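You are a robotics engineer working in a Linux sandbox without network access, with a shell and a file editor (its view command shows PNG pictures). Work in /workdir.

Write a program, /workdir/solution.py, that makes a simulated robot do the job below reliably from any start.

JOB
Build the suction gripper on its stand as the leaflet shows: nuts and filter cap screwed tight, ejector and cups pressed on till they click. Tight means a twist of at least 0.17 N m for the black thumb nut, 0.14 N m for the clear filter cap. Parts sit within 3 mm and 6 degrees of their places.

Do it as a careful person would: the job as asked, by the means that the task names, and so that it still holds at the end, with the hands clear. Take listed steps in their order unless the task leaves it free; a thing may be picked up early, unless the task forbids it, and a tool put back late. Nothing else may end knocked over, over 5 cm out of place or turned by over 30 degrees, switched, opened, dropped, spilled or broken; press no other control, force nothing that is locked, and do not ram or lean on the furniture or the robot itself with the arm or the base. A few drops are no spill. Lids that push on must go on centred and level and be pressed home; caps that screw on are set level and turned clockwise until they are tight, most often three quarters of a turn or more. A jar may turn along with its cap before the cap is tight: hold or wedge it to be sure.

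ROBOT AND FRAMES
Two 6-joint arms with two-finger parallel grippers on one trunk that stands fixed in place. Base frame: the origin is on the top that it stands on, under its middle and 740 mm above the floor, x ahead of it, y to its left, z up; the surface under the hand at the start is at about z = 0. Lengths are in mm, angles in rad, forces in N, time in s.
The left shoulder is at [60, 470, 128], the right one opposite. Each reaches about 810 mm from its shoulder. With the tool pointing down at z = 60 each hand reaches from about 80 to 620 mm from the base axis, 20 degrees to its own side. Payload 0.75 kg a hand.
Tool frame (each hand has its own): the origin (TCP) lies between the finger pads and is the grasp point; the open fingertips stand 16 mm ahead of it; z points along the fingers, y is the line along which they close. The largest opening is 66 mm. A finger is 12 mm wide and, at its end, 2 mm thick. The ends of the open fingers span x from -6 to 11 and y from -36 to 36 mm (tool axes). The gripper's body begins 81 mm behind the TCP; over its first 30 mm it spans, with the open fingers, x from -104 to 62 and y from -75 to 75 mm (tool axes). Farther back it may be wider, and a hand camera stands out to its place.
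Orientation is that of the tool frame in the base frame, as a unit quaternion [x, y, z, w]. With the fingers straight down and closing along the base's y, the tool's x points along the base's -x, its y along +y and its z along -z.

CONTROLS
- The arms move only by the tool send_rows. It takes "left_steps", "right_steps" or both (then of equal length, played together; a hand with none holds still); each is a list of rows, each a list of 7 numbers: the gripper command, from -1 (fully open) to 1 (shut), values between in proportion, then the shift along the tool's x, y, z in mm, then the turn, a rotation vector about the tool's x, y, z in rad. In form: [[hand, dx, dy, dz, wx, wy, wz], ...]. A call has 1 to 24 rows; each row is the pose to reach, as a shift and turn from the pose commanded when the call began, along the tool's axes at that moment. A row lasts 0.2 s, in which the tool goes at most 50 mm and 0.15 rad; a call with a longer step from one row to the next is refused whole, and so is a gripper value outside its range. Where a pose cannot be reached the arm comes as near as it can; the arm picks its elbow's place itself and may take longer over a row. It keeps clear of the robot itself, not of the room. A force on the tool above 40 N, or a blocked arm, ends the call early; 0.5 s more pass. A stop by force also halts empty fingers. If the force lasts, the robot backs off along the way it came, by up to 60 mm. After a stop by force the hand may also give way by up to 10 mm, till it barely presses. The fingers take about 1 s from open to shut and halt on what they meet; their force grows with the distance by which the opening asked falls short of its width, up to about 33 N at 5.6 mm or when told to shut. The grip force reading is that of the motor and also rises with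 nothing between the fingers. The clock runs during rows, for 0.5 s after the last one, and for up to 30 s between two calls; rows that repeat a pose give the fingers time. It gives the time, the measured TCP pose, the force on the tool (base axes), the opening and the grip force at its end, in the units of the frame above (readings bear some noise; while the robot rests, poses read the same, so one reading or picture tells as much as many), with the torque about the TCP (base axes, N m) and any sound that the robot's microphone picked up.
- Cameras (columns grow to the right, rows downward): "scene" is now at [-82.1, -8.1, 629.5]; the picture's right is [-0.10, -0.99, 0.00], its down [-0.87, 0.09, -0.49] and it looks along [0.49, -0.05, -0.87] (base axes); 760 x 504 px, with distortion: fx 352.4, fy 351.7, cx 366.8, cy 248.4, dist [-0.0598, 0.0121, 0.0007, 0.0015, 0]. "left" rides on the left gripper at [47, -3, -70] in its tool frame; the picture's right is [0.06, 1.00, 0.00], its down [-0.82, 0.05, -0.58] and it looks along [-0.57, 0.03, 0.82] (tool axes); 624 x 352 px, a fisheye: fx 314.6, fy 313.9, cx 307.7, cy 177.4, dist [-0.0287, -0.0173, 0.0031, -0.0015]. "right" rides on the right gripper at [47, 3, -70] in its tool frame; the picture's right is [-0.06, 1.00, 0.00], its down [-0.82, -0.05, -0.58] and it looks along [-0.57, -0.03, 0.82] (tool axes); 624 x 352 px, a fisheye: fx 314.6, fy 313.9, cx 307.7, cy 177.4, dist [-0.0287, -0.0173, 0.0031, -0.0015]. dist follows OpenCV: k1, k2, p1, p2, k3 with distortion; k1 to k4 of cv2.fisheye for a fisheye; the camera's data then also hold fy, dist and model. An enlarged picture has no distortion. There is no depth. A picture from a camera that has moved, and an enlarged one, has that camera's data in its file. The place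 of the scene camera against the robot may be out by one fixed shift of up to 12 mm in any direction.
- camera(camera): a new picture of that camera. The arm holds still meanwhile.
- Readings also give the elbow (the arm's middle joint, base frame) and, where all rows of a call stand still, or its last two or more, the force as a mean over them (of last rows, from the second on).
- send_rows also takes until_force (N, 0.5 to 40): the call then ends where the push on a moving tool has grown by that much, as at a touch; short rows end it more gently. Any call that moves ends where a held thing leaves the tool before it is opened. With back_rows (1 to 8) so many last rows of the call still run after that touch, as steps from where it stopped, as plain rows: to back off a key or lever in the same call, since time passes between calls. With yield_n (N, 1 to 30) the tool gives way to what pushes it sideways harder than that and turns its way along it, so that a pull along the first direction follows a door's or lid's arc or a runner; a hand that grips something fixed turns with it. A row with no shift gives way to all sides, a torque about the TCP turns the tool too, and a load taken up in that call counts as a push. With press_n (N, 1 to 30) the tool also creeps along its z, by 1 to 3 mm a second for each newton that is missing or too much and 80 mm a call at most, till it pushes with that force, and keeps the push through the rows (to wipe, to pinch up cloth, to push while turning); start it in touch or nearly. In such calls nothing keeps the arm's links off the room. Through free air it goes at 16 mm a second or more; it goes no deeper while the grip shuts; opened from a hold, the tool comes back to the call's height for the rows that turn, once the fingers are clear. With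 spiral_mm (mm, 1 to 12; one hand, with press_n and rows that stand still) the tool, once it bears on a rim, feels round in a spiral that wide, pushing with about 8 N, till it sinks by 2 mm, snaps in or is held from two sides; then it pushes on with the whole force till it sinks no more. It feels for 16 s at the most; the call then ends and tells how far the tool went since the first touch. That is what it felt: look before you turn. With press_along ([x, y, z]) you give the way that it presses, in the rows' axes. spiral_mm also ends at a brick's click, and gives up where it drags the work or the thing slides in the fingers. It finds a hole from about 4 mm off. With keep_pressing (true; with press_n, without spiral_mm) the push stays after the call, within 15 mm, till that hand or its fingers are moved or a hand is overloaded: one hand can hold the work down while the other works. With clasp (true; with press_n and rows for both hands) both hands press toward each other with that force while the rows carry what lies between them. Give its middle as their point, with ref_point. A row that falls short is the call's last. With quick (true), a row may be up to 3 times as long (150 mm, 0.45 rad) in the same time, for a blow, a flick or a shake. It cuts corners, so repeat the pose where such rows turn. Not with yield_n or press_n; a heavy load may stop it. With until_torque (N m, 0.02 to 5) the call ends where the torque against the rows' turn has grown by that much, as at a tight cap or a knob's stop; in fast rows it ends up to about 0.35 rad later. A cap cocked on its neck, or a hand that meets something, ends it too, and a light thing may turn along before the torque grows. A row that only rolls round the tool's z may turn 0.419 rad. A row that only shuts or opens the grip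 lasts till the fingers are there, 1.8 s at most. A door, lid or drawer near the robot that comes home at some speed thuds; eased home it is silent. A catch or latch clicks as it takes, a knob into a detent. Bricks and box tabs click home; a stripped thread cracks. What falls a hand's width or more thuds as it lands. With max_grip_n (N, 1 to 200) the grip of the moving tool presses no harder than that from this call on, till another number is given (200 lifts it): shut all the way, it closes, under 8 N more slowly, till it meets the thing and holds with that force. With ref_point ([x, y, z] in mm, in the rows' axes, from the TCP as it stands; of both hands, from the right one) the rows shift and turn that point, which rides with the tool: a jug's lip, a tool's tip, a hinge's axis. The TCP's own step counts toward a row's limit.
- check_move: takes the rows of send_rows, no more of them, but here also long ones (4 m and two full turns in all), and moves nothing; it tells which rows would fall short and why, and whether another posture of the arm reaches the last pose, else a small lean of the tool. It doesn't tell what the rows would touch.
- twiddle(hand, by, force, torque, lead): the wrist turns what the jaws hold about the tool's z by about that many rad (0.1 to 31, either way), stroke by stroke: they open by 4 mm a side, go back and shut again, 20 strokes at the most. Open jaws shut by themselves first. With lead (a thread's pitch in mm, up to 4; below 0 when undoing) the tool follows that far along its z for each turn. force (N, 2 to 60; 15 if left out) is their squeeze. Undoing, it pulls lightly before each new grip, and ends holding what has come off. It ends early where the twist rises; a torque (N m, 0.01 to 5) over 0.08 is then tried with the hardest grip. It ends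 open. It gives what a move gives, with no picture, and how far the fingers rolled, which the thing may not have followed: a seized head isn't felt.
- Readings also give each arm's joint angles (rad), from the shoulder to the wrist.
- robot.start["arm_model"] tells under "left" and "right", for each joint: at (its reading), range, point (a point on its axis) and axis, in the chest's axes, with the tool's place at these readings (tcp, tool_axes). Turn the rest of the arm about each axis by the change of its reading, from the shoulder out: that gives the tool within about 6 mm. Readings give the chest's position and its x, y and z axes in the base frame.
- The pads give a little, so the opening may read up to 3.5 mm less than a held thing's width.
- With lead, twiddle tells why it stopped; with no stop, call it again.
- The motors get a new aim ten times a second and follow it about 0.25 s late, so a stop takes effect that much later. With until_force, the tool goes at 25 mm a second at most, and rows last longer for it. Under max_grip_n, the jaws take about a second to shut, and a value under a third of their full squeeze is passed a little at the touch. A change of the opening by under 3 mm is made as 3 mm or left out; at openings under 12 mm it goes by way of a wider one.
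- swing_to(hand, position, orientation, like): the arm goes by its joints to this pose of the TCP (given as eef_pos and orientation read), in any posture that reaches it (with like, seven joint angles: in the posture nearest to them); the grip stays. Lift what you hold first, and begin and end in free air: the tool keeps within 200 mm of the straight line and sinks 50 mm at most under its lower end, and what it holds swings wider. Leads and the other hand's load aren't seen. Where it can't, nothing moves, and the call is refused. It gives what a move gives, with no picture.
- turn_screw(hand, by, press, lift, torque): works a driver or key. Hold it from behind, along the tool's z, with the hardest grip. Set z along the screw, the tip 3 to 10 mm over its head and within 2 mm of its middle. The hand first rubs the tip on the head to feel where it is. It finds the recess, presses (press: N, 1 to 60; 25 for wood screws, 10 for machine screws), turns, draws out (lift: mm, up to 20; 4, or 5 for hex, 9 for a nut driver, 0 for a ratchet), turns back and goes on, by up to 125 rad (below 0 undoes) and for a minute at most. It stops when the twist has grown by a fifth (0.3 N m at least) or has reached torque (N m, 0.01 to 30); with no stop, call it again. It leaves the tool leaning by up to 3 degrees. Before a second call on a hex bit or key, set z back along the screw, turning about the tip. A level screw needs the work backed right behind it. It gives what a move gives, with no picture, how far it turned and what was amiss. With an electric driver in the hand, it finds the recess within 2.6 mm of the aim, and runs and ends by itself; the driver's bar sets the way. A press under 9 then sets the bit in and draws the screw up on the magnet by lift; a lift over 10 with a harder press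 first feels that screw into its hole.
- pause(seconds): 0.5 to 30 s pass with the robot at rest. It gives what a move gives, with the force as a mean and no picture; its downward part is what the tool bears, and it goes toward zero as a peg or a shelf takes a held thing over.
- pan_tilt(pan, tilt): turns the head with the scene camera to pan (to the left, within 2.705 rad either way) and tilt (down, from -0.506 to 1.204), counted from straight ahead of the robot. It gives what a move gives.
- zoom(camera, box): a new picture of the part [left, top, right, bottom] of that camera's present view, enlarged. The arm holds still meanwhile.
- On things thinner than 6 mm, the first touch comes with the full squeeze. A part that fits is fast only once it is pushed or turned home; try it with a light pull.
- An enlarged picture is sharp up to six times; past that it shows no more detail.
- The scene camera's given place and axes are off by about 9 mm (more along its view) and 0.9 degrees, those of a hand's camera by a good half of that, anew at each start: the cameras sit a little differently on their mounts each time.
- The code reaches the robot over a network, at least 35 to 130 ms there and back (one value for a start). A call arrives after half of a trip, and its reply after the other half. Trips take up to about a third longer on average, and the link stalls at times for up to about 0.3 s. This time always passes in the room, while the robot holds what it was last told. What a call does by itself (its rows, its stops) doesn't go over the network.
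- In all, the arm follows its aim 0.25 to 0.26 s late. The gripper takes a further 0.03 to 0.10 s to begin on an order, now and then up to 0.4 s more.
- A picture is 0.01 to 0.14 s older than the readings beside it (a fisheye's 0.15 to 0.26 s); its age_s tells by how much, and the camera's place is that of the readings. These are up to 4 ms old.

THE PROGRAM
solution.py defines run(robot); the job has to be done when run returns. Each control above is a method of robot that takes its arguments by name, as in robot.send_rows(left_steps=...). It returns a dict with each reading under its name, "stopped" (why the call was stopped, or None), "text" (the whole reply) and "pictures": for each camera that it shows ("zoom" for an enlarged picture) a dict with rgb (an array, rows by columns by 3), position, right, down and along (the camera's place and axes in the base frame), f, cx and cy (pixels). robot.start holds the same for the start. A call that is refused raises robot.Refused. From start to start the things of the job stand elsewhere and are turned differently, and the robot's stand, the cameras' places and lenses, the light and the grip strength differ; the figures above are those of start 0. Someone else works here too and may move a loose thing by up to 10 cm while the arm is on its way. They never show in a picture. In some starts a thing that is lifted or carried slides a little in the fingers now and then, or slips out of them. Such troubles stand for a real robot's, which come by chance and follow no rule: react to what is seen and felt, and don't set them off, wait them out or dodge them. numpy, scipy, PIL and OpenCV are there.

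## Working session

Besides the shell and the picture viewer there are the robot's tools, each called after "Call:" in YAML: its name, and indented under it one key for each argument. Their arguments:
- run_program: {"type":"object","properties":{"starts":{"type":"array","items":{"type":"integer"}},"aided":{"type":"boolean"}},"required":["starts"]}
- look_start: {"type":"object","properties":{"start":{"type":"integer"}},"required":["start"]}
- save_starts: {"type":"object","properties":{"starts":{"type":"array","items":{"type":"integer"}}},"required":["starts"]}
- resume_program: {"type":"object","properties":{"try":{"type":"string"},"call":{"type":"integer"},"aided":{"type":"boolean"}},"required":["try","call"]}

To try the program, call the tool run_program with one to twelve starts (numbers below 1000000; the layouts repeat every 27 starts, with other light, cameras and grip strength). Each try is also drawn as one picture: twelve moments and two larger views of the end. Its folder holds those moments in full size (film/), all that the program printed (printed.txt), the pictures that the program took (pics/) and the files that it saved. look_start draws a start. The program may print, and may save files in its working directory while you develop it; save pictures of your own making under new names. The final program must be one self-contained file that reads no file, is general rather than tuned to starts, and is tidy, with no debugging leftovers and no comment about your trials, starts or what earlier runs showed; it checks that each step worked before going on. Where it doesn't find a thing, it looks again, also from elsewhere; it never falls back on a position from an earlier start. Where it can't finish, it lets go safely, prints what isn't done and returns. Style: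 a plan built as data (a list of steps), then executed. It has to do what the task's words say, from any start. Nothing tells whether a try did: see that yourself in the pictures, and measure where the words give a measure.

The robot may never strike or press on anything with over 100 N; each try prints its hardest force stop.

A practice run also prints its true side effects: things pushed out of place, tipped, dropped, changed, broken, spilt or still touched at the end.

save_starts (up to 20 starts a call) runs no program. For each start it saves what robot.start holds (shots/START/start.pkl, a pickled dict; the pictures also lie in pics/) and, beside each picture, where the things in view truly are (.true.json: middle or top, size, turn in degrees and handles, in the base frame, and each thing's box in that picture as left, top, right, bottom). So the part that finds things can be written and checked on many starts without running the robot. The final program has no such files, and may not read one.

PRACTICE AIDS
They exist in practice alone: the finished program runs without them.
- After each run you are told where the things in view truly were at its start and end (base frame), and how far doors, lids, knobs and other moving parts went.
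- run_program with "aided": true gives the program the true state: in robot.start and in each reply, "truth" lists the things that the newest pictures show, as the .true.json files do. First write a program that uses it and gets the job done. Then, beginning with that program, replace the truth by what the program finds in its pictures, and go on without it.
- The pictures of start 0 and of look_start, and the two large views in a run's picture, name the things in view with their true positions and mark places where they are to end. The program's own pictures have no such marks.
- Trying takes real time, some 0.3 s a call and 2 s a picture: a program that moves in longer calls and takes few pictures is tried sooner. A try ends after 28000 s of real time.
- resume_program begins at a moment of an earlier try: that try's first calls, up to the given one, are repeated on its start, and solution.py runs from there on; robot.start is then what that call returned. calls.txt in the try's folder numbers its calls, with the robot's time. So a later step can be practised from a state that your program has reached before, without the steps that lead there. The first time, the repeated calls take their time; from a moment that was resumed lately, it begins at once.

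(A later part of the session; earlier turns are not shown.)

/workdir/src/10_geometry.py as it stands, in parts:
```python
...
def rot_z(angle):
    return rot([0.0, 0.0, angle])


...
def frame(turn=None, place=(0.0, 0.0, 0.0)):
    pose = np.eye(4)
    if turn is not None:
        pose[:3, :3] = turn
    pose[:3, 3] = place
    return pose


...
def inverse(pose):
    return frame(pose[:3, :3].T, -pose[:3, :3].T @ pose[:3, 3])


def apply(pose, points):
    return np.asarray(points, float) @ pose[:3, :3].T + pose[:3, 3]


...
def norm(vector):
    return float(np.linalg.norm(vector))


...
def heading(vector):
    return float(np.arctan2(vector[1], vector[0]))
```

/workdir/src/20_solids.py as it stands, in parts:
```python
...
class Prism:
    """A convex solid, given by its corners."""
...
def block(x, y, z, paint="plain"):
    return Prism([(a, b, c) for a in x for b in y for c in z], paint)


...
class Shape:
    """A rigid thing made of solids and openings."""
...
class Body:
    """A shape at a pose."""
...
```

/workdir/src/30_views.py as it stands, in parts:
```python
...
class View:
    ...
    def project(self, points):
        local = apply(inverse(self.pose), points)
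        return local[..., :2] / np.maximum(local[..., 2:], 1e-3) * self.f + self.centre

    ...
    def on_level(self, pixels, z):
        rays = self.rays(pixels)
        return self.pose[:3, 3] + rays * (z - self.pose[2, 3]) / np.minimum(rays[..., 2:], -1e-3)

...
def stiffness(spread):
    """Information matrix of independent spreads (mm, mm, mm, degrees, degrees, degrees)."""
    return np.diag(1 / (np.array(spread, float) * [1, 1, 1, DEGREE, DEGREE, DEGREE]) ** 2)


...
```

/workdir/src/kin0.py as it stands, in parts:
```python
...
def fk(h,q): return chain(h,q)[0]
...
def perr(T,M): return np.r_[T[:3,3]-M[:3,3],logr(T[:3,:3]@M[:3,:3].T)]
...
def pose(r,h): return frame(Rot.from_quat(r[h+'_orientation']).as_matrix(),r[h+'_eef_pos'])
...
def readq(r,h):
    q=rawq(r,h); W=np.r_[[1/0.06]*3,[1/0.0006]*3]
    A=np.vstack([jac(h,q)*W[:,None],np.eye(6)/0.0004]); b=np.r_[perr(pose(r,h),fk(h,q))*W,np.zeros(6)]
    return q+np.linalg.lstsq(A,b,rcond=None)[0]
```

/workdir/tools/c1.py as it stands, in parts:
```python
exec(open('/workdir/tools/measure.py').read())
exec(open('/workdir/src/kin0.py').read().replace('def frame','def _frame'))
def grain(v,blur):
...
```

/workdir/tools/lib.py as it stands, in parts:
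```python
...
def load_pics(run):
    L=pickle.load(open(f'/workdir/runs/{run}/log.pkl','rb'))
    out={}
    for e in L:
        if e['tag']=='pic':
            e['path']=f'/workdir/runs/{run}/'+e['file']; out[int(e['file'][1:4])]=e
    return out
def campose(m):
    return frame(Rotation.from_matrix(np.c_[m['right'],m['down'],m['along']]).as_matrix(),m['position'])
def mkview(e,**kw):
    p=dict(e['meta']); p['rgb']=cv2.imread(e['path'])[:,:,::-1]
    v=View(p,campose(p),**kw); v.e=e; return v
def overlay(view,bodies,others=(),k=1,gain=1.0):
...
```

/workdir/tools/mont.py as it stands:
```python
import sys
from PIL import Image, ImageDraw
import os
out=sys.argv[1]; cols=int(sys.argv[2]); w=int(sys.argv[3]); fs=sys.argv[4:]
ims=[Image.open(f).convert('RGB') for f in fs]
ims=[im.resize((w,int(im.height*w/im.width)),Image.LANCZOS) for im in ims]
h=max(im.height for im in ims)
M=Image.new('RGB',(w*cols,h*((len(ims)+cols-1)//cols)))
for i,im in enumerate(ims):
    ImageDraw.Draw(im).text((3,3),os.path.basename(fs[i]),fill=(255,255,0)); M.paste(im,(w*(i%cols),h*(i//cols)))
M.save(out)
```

View /tmp/a.png

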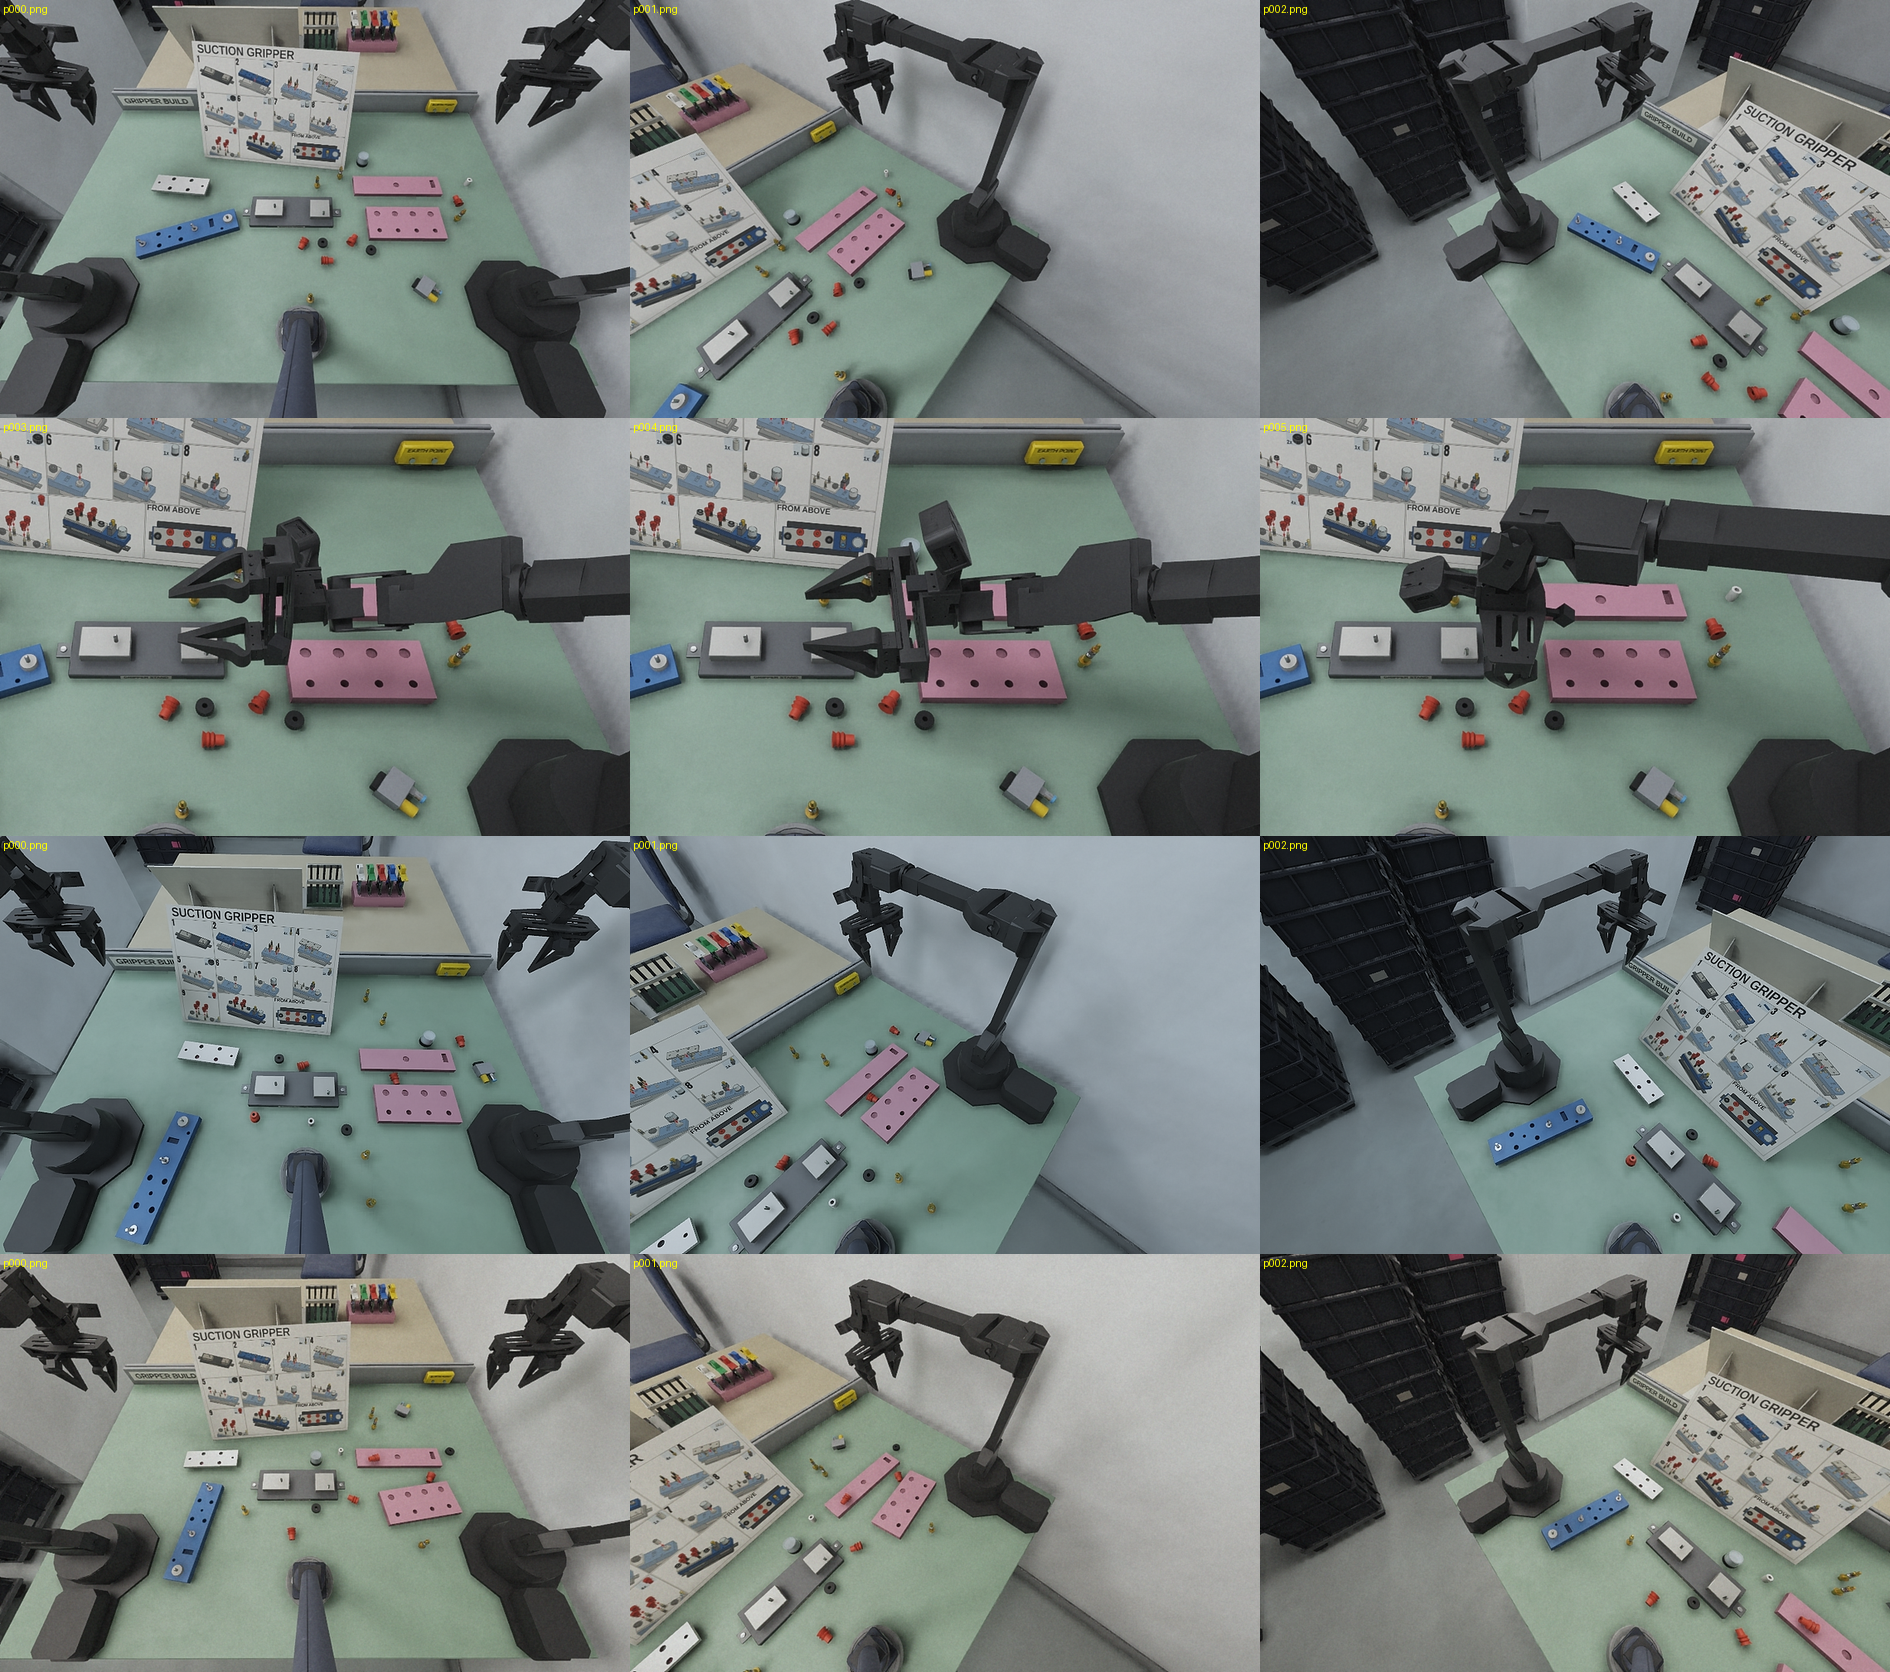

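Call:
run_program:
  starts: [0]

```text
start 0: the program ran to its end; ended at 153 s after 76 calls; force stops 0; side effects: none; picture: runs/012_start0/film.png
truly, at the start (base frame, mm): blue manifold middle [228.0, 283.0, 23.0], turned -70.0 degrees; keeper plate middle [372.0, 337.0, 16.0], turned -95.0 degrees; white filter middle [394.0, -463.0, 11.0], turned 176.0 degrees; brass plunger middle [378.0, -38.0, 28.0], turned 132.0 degrees; brass plunger middle [69.0, -18.0, 28.0], turned -166.0 degrees; brass plunger middle [410.0, -103.0, 28.0], turned -139.0 degrees; brass plunger middle [275.0, -398.0, 28.0], turned -137.0 degrees; black thumb nut middle [186.0, -165.0, 8.0], turned 23.0 degrees; black thumb nut middle [204.0, -49.0, 8.0], turned 32.0 degrees; clear filter cap middle [470.0, -174.0, 18.0], turned 10.0 degrees; vacuum ejector middle [95.0, -278.0, 9.0], turned -141.0 degrees; red suction cup middle [201.0, -1.0, 10.0], turned 153.0 degrees; red suction cup middle [331.0, -416.0, 10.0], turned 6.0 degrees; red suction cup middle [213.0, -123.0, 10.0], turned -35.0 degrees; red suction cup middle [159.0, -59.0, 10.0], turned -91.0 degrees; keeper rest middle [372.0, 337.0, 6.0], turned -95.0 degrees
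truly, at the end (base frame, mm): blue manifold middle [228.0, 283.0, 23.0], turned -70.0 degrees; keeper plate middle [372.0, 337.0, 16.0], turned -95.0 degrees; white filter middle [394.0, -463.0, 11.0], turned 176.0 degrees; brass plunger middle [378.0, -38.0, 28.0], turned 132.0 degrees; brass plunger middle [69.0, -18.0, 28.0], turned -166.0 degrees; brass plunger middle [410.0, -103.0, 28.0], turned -139.0 degrees; brass plunger middle [275.0, -398.0, 28.0], turned -137.0 degrees; black thumb nut middle [186.0, -165.0, 8.0], turned 23.0 degrees; black thumb nut middle [204.0, -49.0, 8.0], turned 32.0 degrees; clear filter cap middle [470.0, -174.0, 18.0], turned 10.0 degrees; vacuum ejector middle [95.0, -278.0, 9.0], turned -141.0 degrees; red suction cup middle [201.0, -1.0, 10.0], turned 153.0 degrees; red suction cup middle [331.0, -416.0, 10.0], turned 6.0 degrees; red suction cup middle [213.0, -123.0, 10.0], turned -35.0 degrees; red suction cup middle [159.0, -59.0, 10.0], turned -91.0 degrees; plunger holder middle [260.0, -260.0, 9.0], turned -90.0 degrees
```

```bash
cd /workdir; cat > tools/a3.py <<'EOF'
exec(open('/workdir/src/kin0.py').read()); np.set_printoptions(linewidth=200,suppress=True,precision=1)
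L=pickle.load(open('/workdir/runs/012_start0/log.pkl','rb'))
for e in L:
    if e['tag']=='swing': print(e['text'][:100].replace('\n',' '),((e['qc']['right']-readq(e,'right'))*1000))
    if e['tag']=='rep':
        q=readq(e,'right'); print(e['mode'],e['k'],perr(fk('right',q),fk('right',e['goal']))[:3],'lag',((e['qc']['right']-q)*1000).round(0).astype(int),end='\n' if e['k'] in(2,5) else ' | ')
EOF
python tools/a3.py | tr -s ' '
```

```text
time: 3.5 left_eef_pos: [379.6, 468.5, 244.2] left_orientation: [0.0, 1.0, 0.0, -0.009] left_wrist_f [ 1.3 3.8 2.4 -12. -5.1 -3.4]
time: 4.3 left_eef_pos: [379.3, 468.4, 244.3] left_orientation: [0.0, 1.0, -0.001, -0.01] left_wrist [ 1.1 -3.6 -1.8 -5.6 -3.1 -3.3]
0 0 [-3.5 0.5 -5. ] lag [-6 -8 -4 -3 0 -2] | 0 1 [-0.1 -0.5 0.4] lag [ -6 -5 -8 -1 2 -10] | 0 2 [0.8 0.1 0.1] lag [-4 -7 -4 -3 1 -5]
0 3 [0.2 1.1 1.2] lag [-4 -8 1 -5 -1 -6] | 0 4 [-0.1 -0.5 -0.2] lag [-4 -5 -6 -4 3 -5] | 0 5 [-1.3 0. 0.2] lag [-8 -6 -4 -2 -1 -8]
0 10 [ 0. 0.1 -0.6] lag [-7 -7 -4 -1 1 -8] | 0 10 [ 0.4 -0. 0.6] lag [-6 -7 -1 -1 -3 -7] | 0 0 [-2.1 0.7 -3.5] lag [-4 -7 -1 -2 -1 -3] | 0 1 [-1.1 0.8 0.3] lag [-7 -7 1 -3 -2 -3] | 0 2 [ 0.6 -0.5 -0.2] lag [-3 -8 0 -5 -2 -6]
0 3 [ 0.2 -1.4 0.6] lag [-3 -2 -6 -2 1 -3] | 0 4 [ 0.3 1.1 -0.4] lag [ -5 -10 3 1 -4 -6] | 0 5 [-0.7 0.1 -1.3] lag [-4 -6 -7 -4 6 -5]
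0 10 [ 0.4 -0.8 -1.1] lag [ -4 -10 -2 0 -3 -4] | 0 10 [ 0.7 -0.7 0.9] lag [-3 -8 2 0 -7 -4] | 1 0 [-2.5 1. -4.2] lag [-4 -8 -2 -5 1 0] | 1 1 [-0.3 0.3 0.1] lag [-5 -6 -4 -3 4 -7] | 1 2 [-0.7 0.8 0.5] lag [-7 -7 -2 -3 3 -1]
1 3 [-1.3 -0.7 0.4] lag [-8 -2 -9 -4 5 -8] | 1 4 [ 1.4 -1. 0.1] lag [-5 -7 -1 0 -4 -5] | 1 5 [ 0.1 -0.2 -0.6] lag [-5 -3 -9 -1 6 -1]
1 10 [ 0.5 -1.5 -0.5] lag [-3 -8 -3 -1 -7 1] | 1 10 [ 1.3 -0.2 0.3] lag [ -3 -11 6 -1 -10 1] | 1 0 [-3.3 0.6 -4.9] lag [-6 -7 -6 -2 4 -5] | 1 1 [-0.1 0.3 0.3] lag [-7 -5 -8 -2 7 -4] | 1 2 [ 1. 0.3 -0.1] lag [ -6 -13 4 0 -6 -4]
1 3 [-0.5 -0.1 1. ] lag [-5 -6 -3 -4 2 -2] | 1 4 [ 0.2 -0.7 0.2] lag [-4 -3 -9 -4 6 0] | 1 5 [-0.5 -0.1 -0.1] lag [-5 -3 -9 -5 6 -1]
1 10 [ 1.4 -0.8 -0.6] lag [-4 -8 -3 1 -1 -1] | 1 10 [ 1.8 -0.4 0.6] lag [-4 -9 3 3 -7 -1] | 2 0 [ -1.4 -2.7 -10.7] lag [ 1 -16 -11 -3 -1 0] | 2 1 [ 0.4 0.8 -0.6] lag [ 0 -21 -6 -1 -2 2] | 2 2 [ 0.2 -1.5 -1.3] lag [ 1 -19 -13 2 -1 -2]
2 3 [-1.6 0.3 -0.6] lag [ -1 -20 -11 -2 -3 -3] | 2 4 [-0.4 0.2 1.7] lag [ -1 -18 -8 -3 -6 0] | 2 5 [ 2. 1.6 -2.7] lag [ 1 -27 -5 0 2 0]
2 10 [1.7 0.8 1.1] lag [ 2 -28 4 2 -7 0] | 2 10 [1.5 0.4 1.7] lag [ 1 -25 1 2 -6 0] | 2 0 [ -0.3 -2.1 -11.2] lag [ 1 -20 -8 2 2 0] | 2 1 [-0.9 -0. 0.6] lag [ -2 -20 -6 4 -4 -3] | 2 2 [-0.5 -0.7 -1.3] lag [ 0 -20 -11 1 1 2]
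2 3 [ 0.2 -1.2 0.9] lag [ 2 -14 -16 0 4 2] | 2 4 [-0.3 -0.3 0.1] lag [ 1 -16 -13 1 0 -1] | 2 5 [-0.2 0.7 0.4] lag [ -1 -16 -13 1 2 -1]
2 10 [0.6 2.3 5.3] lag [ -1 -12 -2 1 -2 -2] | 2 10 [0.3 1.7 6. ] lag [-1 -8 -5 1 -1 -2] | 3 0 [ 0.1 -5. -10.3] lag [ 4 -10 -20 2 3 6] | 3 1 [ 0.9 -0.5 -5. ] lag [ 6 -21 -21 3 3 8] | 3 2 [-0. 1.7 -2.5] lag [ 5 -26 -14 0 2 7]
3 3 [-0.1 1.8 -2. ] lag [ 4 -31 -10 -2 1 7] | 3 4 [0. 1.2 0.6] lag [ 4 -31 -6 -2 -2 6] | 3 5 [-0.1 1. 1.4] lag [ 4 -31 -2 -3 -5 6]
3 10 [-0.2 0.8 3.5] lag [ 4 -26 1 -4 -7 6] | 3 10 [0.1 0.9 4.4] lag [ 4 -24 0 -4 -5 6] | 3 0 [-0.8 -4.3 -8.1] lag [ 2 -6 -19 0 1 3] | 3 1 [ 0.9 -0.7 -3.5] lag [ 5 -13 -19 1 0 7] | 3 2 [ 1.4 0.1 -1. ] lag [ 6 -17 -11 1 -6 9]
3 3 [ 1.3 1.4 -0.8] lag [ 7 -22 -6 -1 -5 10] | 3 4 [ 1.2 1.4 -0.7] lag [ 8 -26 -1 -2 -6 11] | 3 5 [ 1.1 1.4 -0.7] lag [ 9 -30 4 -2 -8 12]
3 10 [ 0.5 0.5 -0.3] lag [ 9 -31 5 -3 -9 13] | 3 10 [0. 0.2 0.1] lag [ 9 -27 1 -3 -6 11] | 
```

```bash
cd /workdir; df -h /workdir | tail -1; du -sh runs; cat > tools/m8.py <<'EOF'
__name__='x'
exec(open('/workdir/tools/c1.py').read())
sp,poses,_=pickle.load(open('/workdir/tools/m2.pkl','rb')); E9=load_pics('009_start0'); E=load_pics('011_start0')
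B=[Body(s,poses[n]) for n,s in dict(man=MANIFOLD,kee=KEEPER,sta=STAND,ft=LONG_TRAY,pt=WIDE_TRAY).items()]
corr=inverse(campose(E9[1]['meta']))@sp
v=mkview(E[0]); v.pose=v.pose@corr; p0=v.pose.copy(); print(fit([v],B,{v:stiffness((3,3,3,.5,.5,.5))},reaches=(6,4,2))[0].values(),gap(v.pose,p0))
def hand():
    f=[Prism([(x,s*(y+33),z) for x,y,z in[(-1.5,0,16),(8.2,0,16),(-1.5,1.1,16),(8.2,1.1,16),(-19,5,-36),(19,5,-36),(-19,24,-36),(19,24,-36)]]) for s in(1,-1)]
    f+=[block((-30,30),(s*38,s*62),(-81,-36)) for s in(1,-1)]
    d=Prism([(x,y,z) for y in(-21,21) for x,z in[(-102,-96),(-64,-114),(-73,-134),(-111,-117)]])
    return Shape(*f,block((-28,28),(-62,62),(-105,-81)),block((-30,30),(-30,30),(-200,-105)),d,block((37,62),(-13,13),(-92,-64)),spacing=30)
ims=[]
for i in(3,4,5):
    w=mkview(E[i]); w.pose=v.pose; q=readq(E[i]['r'],'right')+np.array([-29.5,-12.7+0.78*6,4.6+3,39.6,37,69.4])/1000
    T=frame(rot_z(0.0176),(0.86,-2.4,0))@fk('right',q); b=Body(hand(),T)
    im=overlay(w,[b],gain=2,k=2); c=w.project(apply(T,(-20,0,-80)))*2; ims.append(cv2.getRectSubPix(im,(620,560),tuple(map(float,c))))
im=cv2.resize(cv2.imread(E[0]['path']),None,fx=2.45,fy=2.45,interpolation=cv2.INTER_CUBIC); im=np.clip(im*1.3,0,255).astype(np.uint8)
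cv2.imwrite('/tmp/a.png',np.vstack([np.hstack(ims),im[:,:1860]])); pickle.dump(v.pose,open('/tmp/v.pkl','wb'))
EOF
python tools/m8.py; grep -ho '"name": "leaflet"[^}]*' shots/*/pics/*.true.json | cut -c18-110 | sort -u | head
```

```text
/dev/vda        252G  1.7G   80G   3% /
253M	runs
dict_values([np.float64(0.9434782608695652), np.float64(0.8777777777777778), np.float64(0.9210526315789473), np.float64(0.9871794871794872), np.float64(0.9692307692307692)]) [-0.2   0.12  0.03 -0.    0.   -0.  ]
, "centre": [515.0, 166.0, 133.0], "size": [420.0, 193.0, 265.0], "yaw": -89.0, "tilt": 0, "f
, "centre": [520.0, 101.0, 133.0], "size": [420.0, 193.0, 265.0], "yaw": -88.0, "tilt": 0, "f
```

View /tmp/a.png

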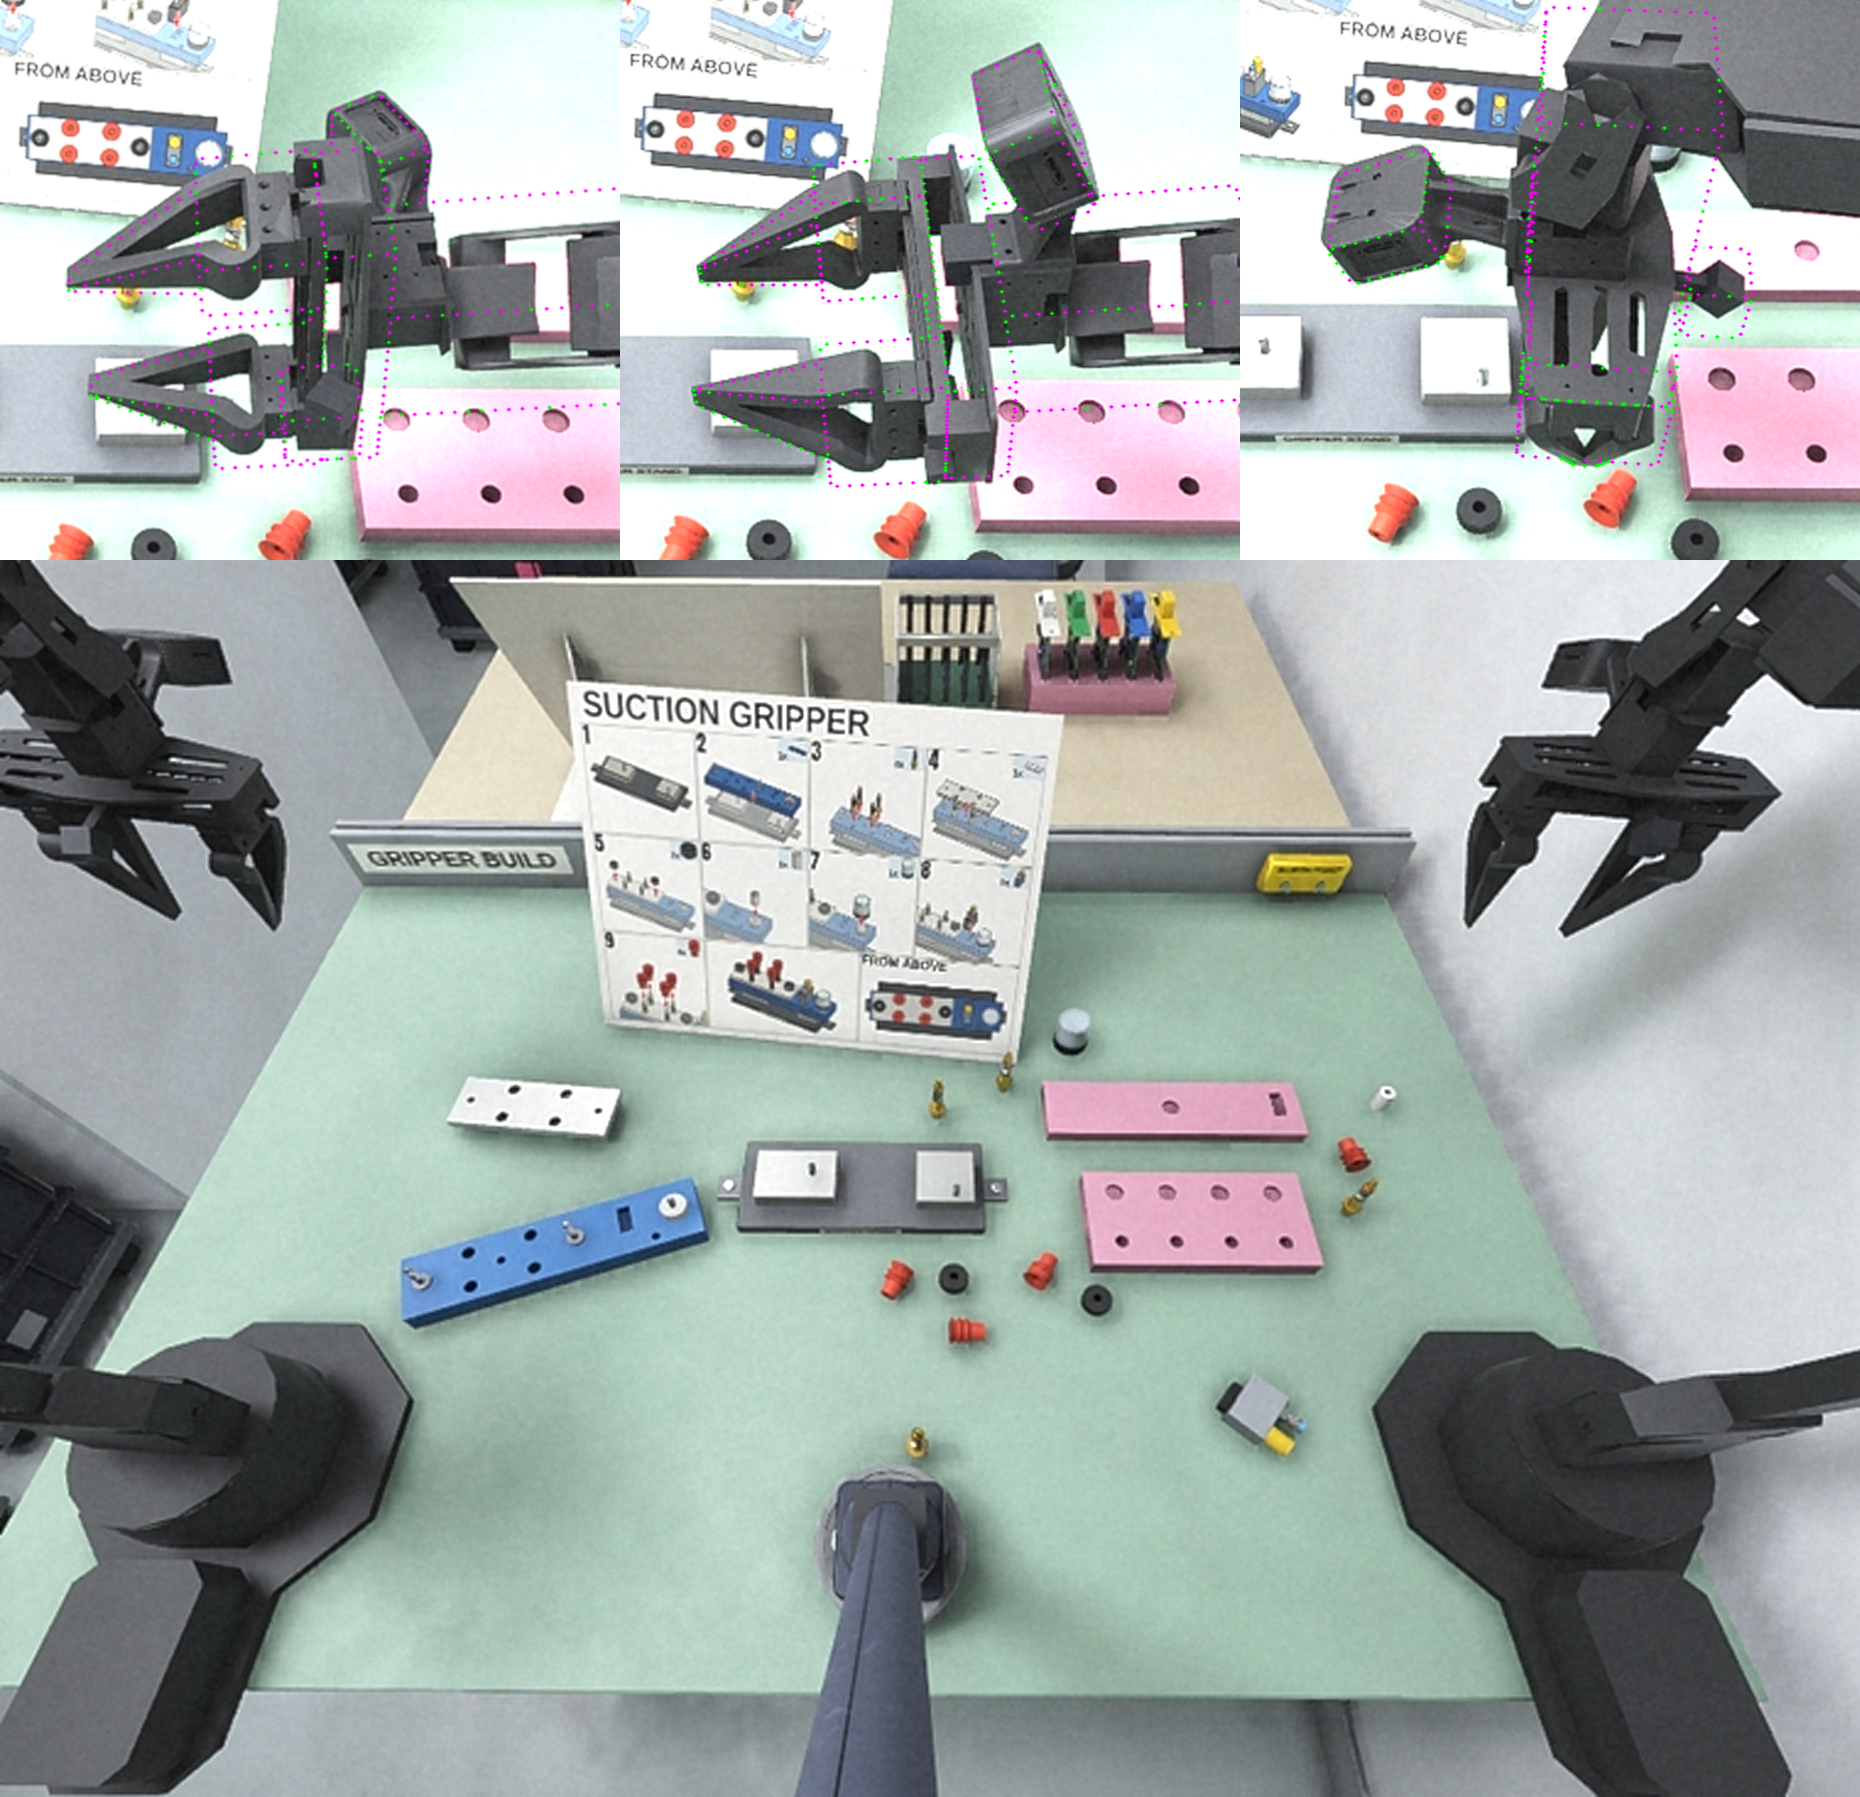

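```bash
cd /workdir; cat > tools/m9.py <<'EOF'
__name__='x'
exec(open('/workdir/tools/c1.py').read())
E=load_pics('011_start0'); v=mkview(E[0]); v.pose=pickle.load(open('/tmp/v.pkl','rb')); print(v.pose[:3,3])
g=lambda pts,z:v.on_level((np.array(pts,float)-[0,560]+0.5)/2.45-0.5,z)[:,:2]
for z in(0,10):
    print(z,'L',g([(245,1323),(362,1323),(412,1400),(376,1516),(272,1590)],z)-[60,470]); print('R',g([(1540,1332),(1421,1332),(1373,1410),(1409,1526),(1513,1600)],z)-[60,-470])
print('edges',g([(1385,895),(1600,1350),(1768,1702),(362,890),(110,1345),(250,1690),(1530,1698)],0))
print('mast',g([(815,1540),(966,1540),(892,1464),(836,1485),(942,1485)],6))
a=g([(605,1023),(1020,1060)],2); print('leaf',a,norm(a[0]-a[1]),heading(a[1]-a[0])/DEGREE,a.mean(0))
b=g([(566,681),(1063,714)],265); print(b,norm(b[0]-b[1]),b.mean(0))
for z in(100,200,300,400): print(z,g([(862,1520),(916,1520),(797,1795),(936,1795)],z).ravel())
E1=load_pics('011_start0')
ims=[cv2.resize(cv2.imread(E[1]['path'])[330:504,160:360],None,fx=3,fy=3,interpolation=cv2.INTER_CUBIC)]
EOF
python tools/m9.py; python - <<'EOF'
import cv2
a=cv2.imread('/workdir/runs/011_start0/film.png'); print(a.shape)
EOF
ls runs/011_start0/film
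```

```text
[-74.57  -8.46 617.35]
0 L [[ 104.37   56.15]
 [ 105.21  -38.6 ]
 [  43.02 -100.14]
 [ -40.16 -102.31]
 [ -87.66  -48.25]]
R [[106.06 -56.51]
 [105.19  40.57]
 [ 41.6   99.02]
 [-40.97  98.52]
 [-87.32  42.64]]
10 L [[ 100.5    47.49]
 [ 101.33  -45.72]
 [  40.14 -106.27]
 [ -41.69 -108.4 ]
 [ -88.42  -55.22]]
R [[102.16 -48.12]
 [101.31  47.38]
 [ 38.75 104.89]
 [-42.48 104.4 ]
 [-88.08  49.43]]
edges [[ 704.41 -569.35]
 [ 151.25 -568.53]
 [ -84.48 -569.27]
 [ 698.02  628.18]
 [ 144.9   625.37]
 [ -85.    411.34]
 [ -83.42 -415.96]]
mast [[  5.77  51.94]
 [  6.59 -53.8 ]
 [ 57.32  -1.18]
 [ 42.37  39.17]
 [ 42.99 -37.64]]
leaf [[ 491.6   300.8 ]
 [ 446.87 -122.98]] 426.14014028703355 -96.0250726174577 [469.23  88.91]
[[ 636.69  281.82]
 [ 591.37 -134.91]] 419.1899488174826 [614.03  73.46]
100 [   4.62   15.2     4.88  -17.19 -126.32   43.87 -125.84  -27.37]
200 [ -10.69   10.63  -10.48  -15.5  -116.32   33.76 -115.93  -23.71]
300 [ -26.      6.06  -25.84  -13.82 -106.32   23.64 -106.02  -20.06]
400 [-41.3    1.48 -41.2  -12.13 -96.31  13.53 -96.11 -16.4 ]
(1000, 1280, 3)
00_0s.png
01_5s.png
02_5s.png
03_11s.png
04_17s.png
05_23s.png
06_23s.png
07_28s.png
08_34s.png
09_39s.png
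10_39s.png
11_39s.png
```

```bash
cd /workdir; F=$(ls runs/011_start0/film/* | head -1); python tools/mont.py /tmp/a.png 2 800 $F $(ls runs/011_start0/film/* | tail -1)
```

```text
(no output)
```

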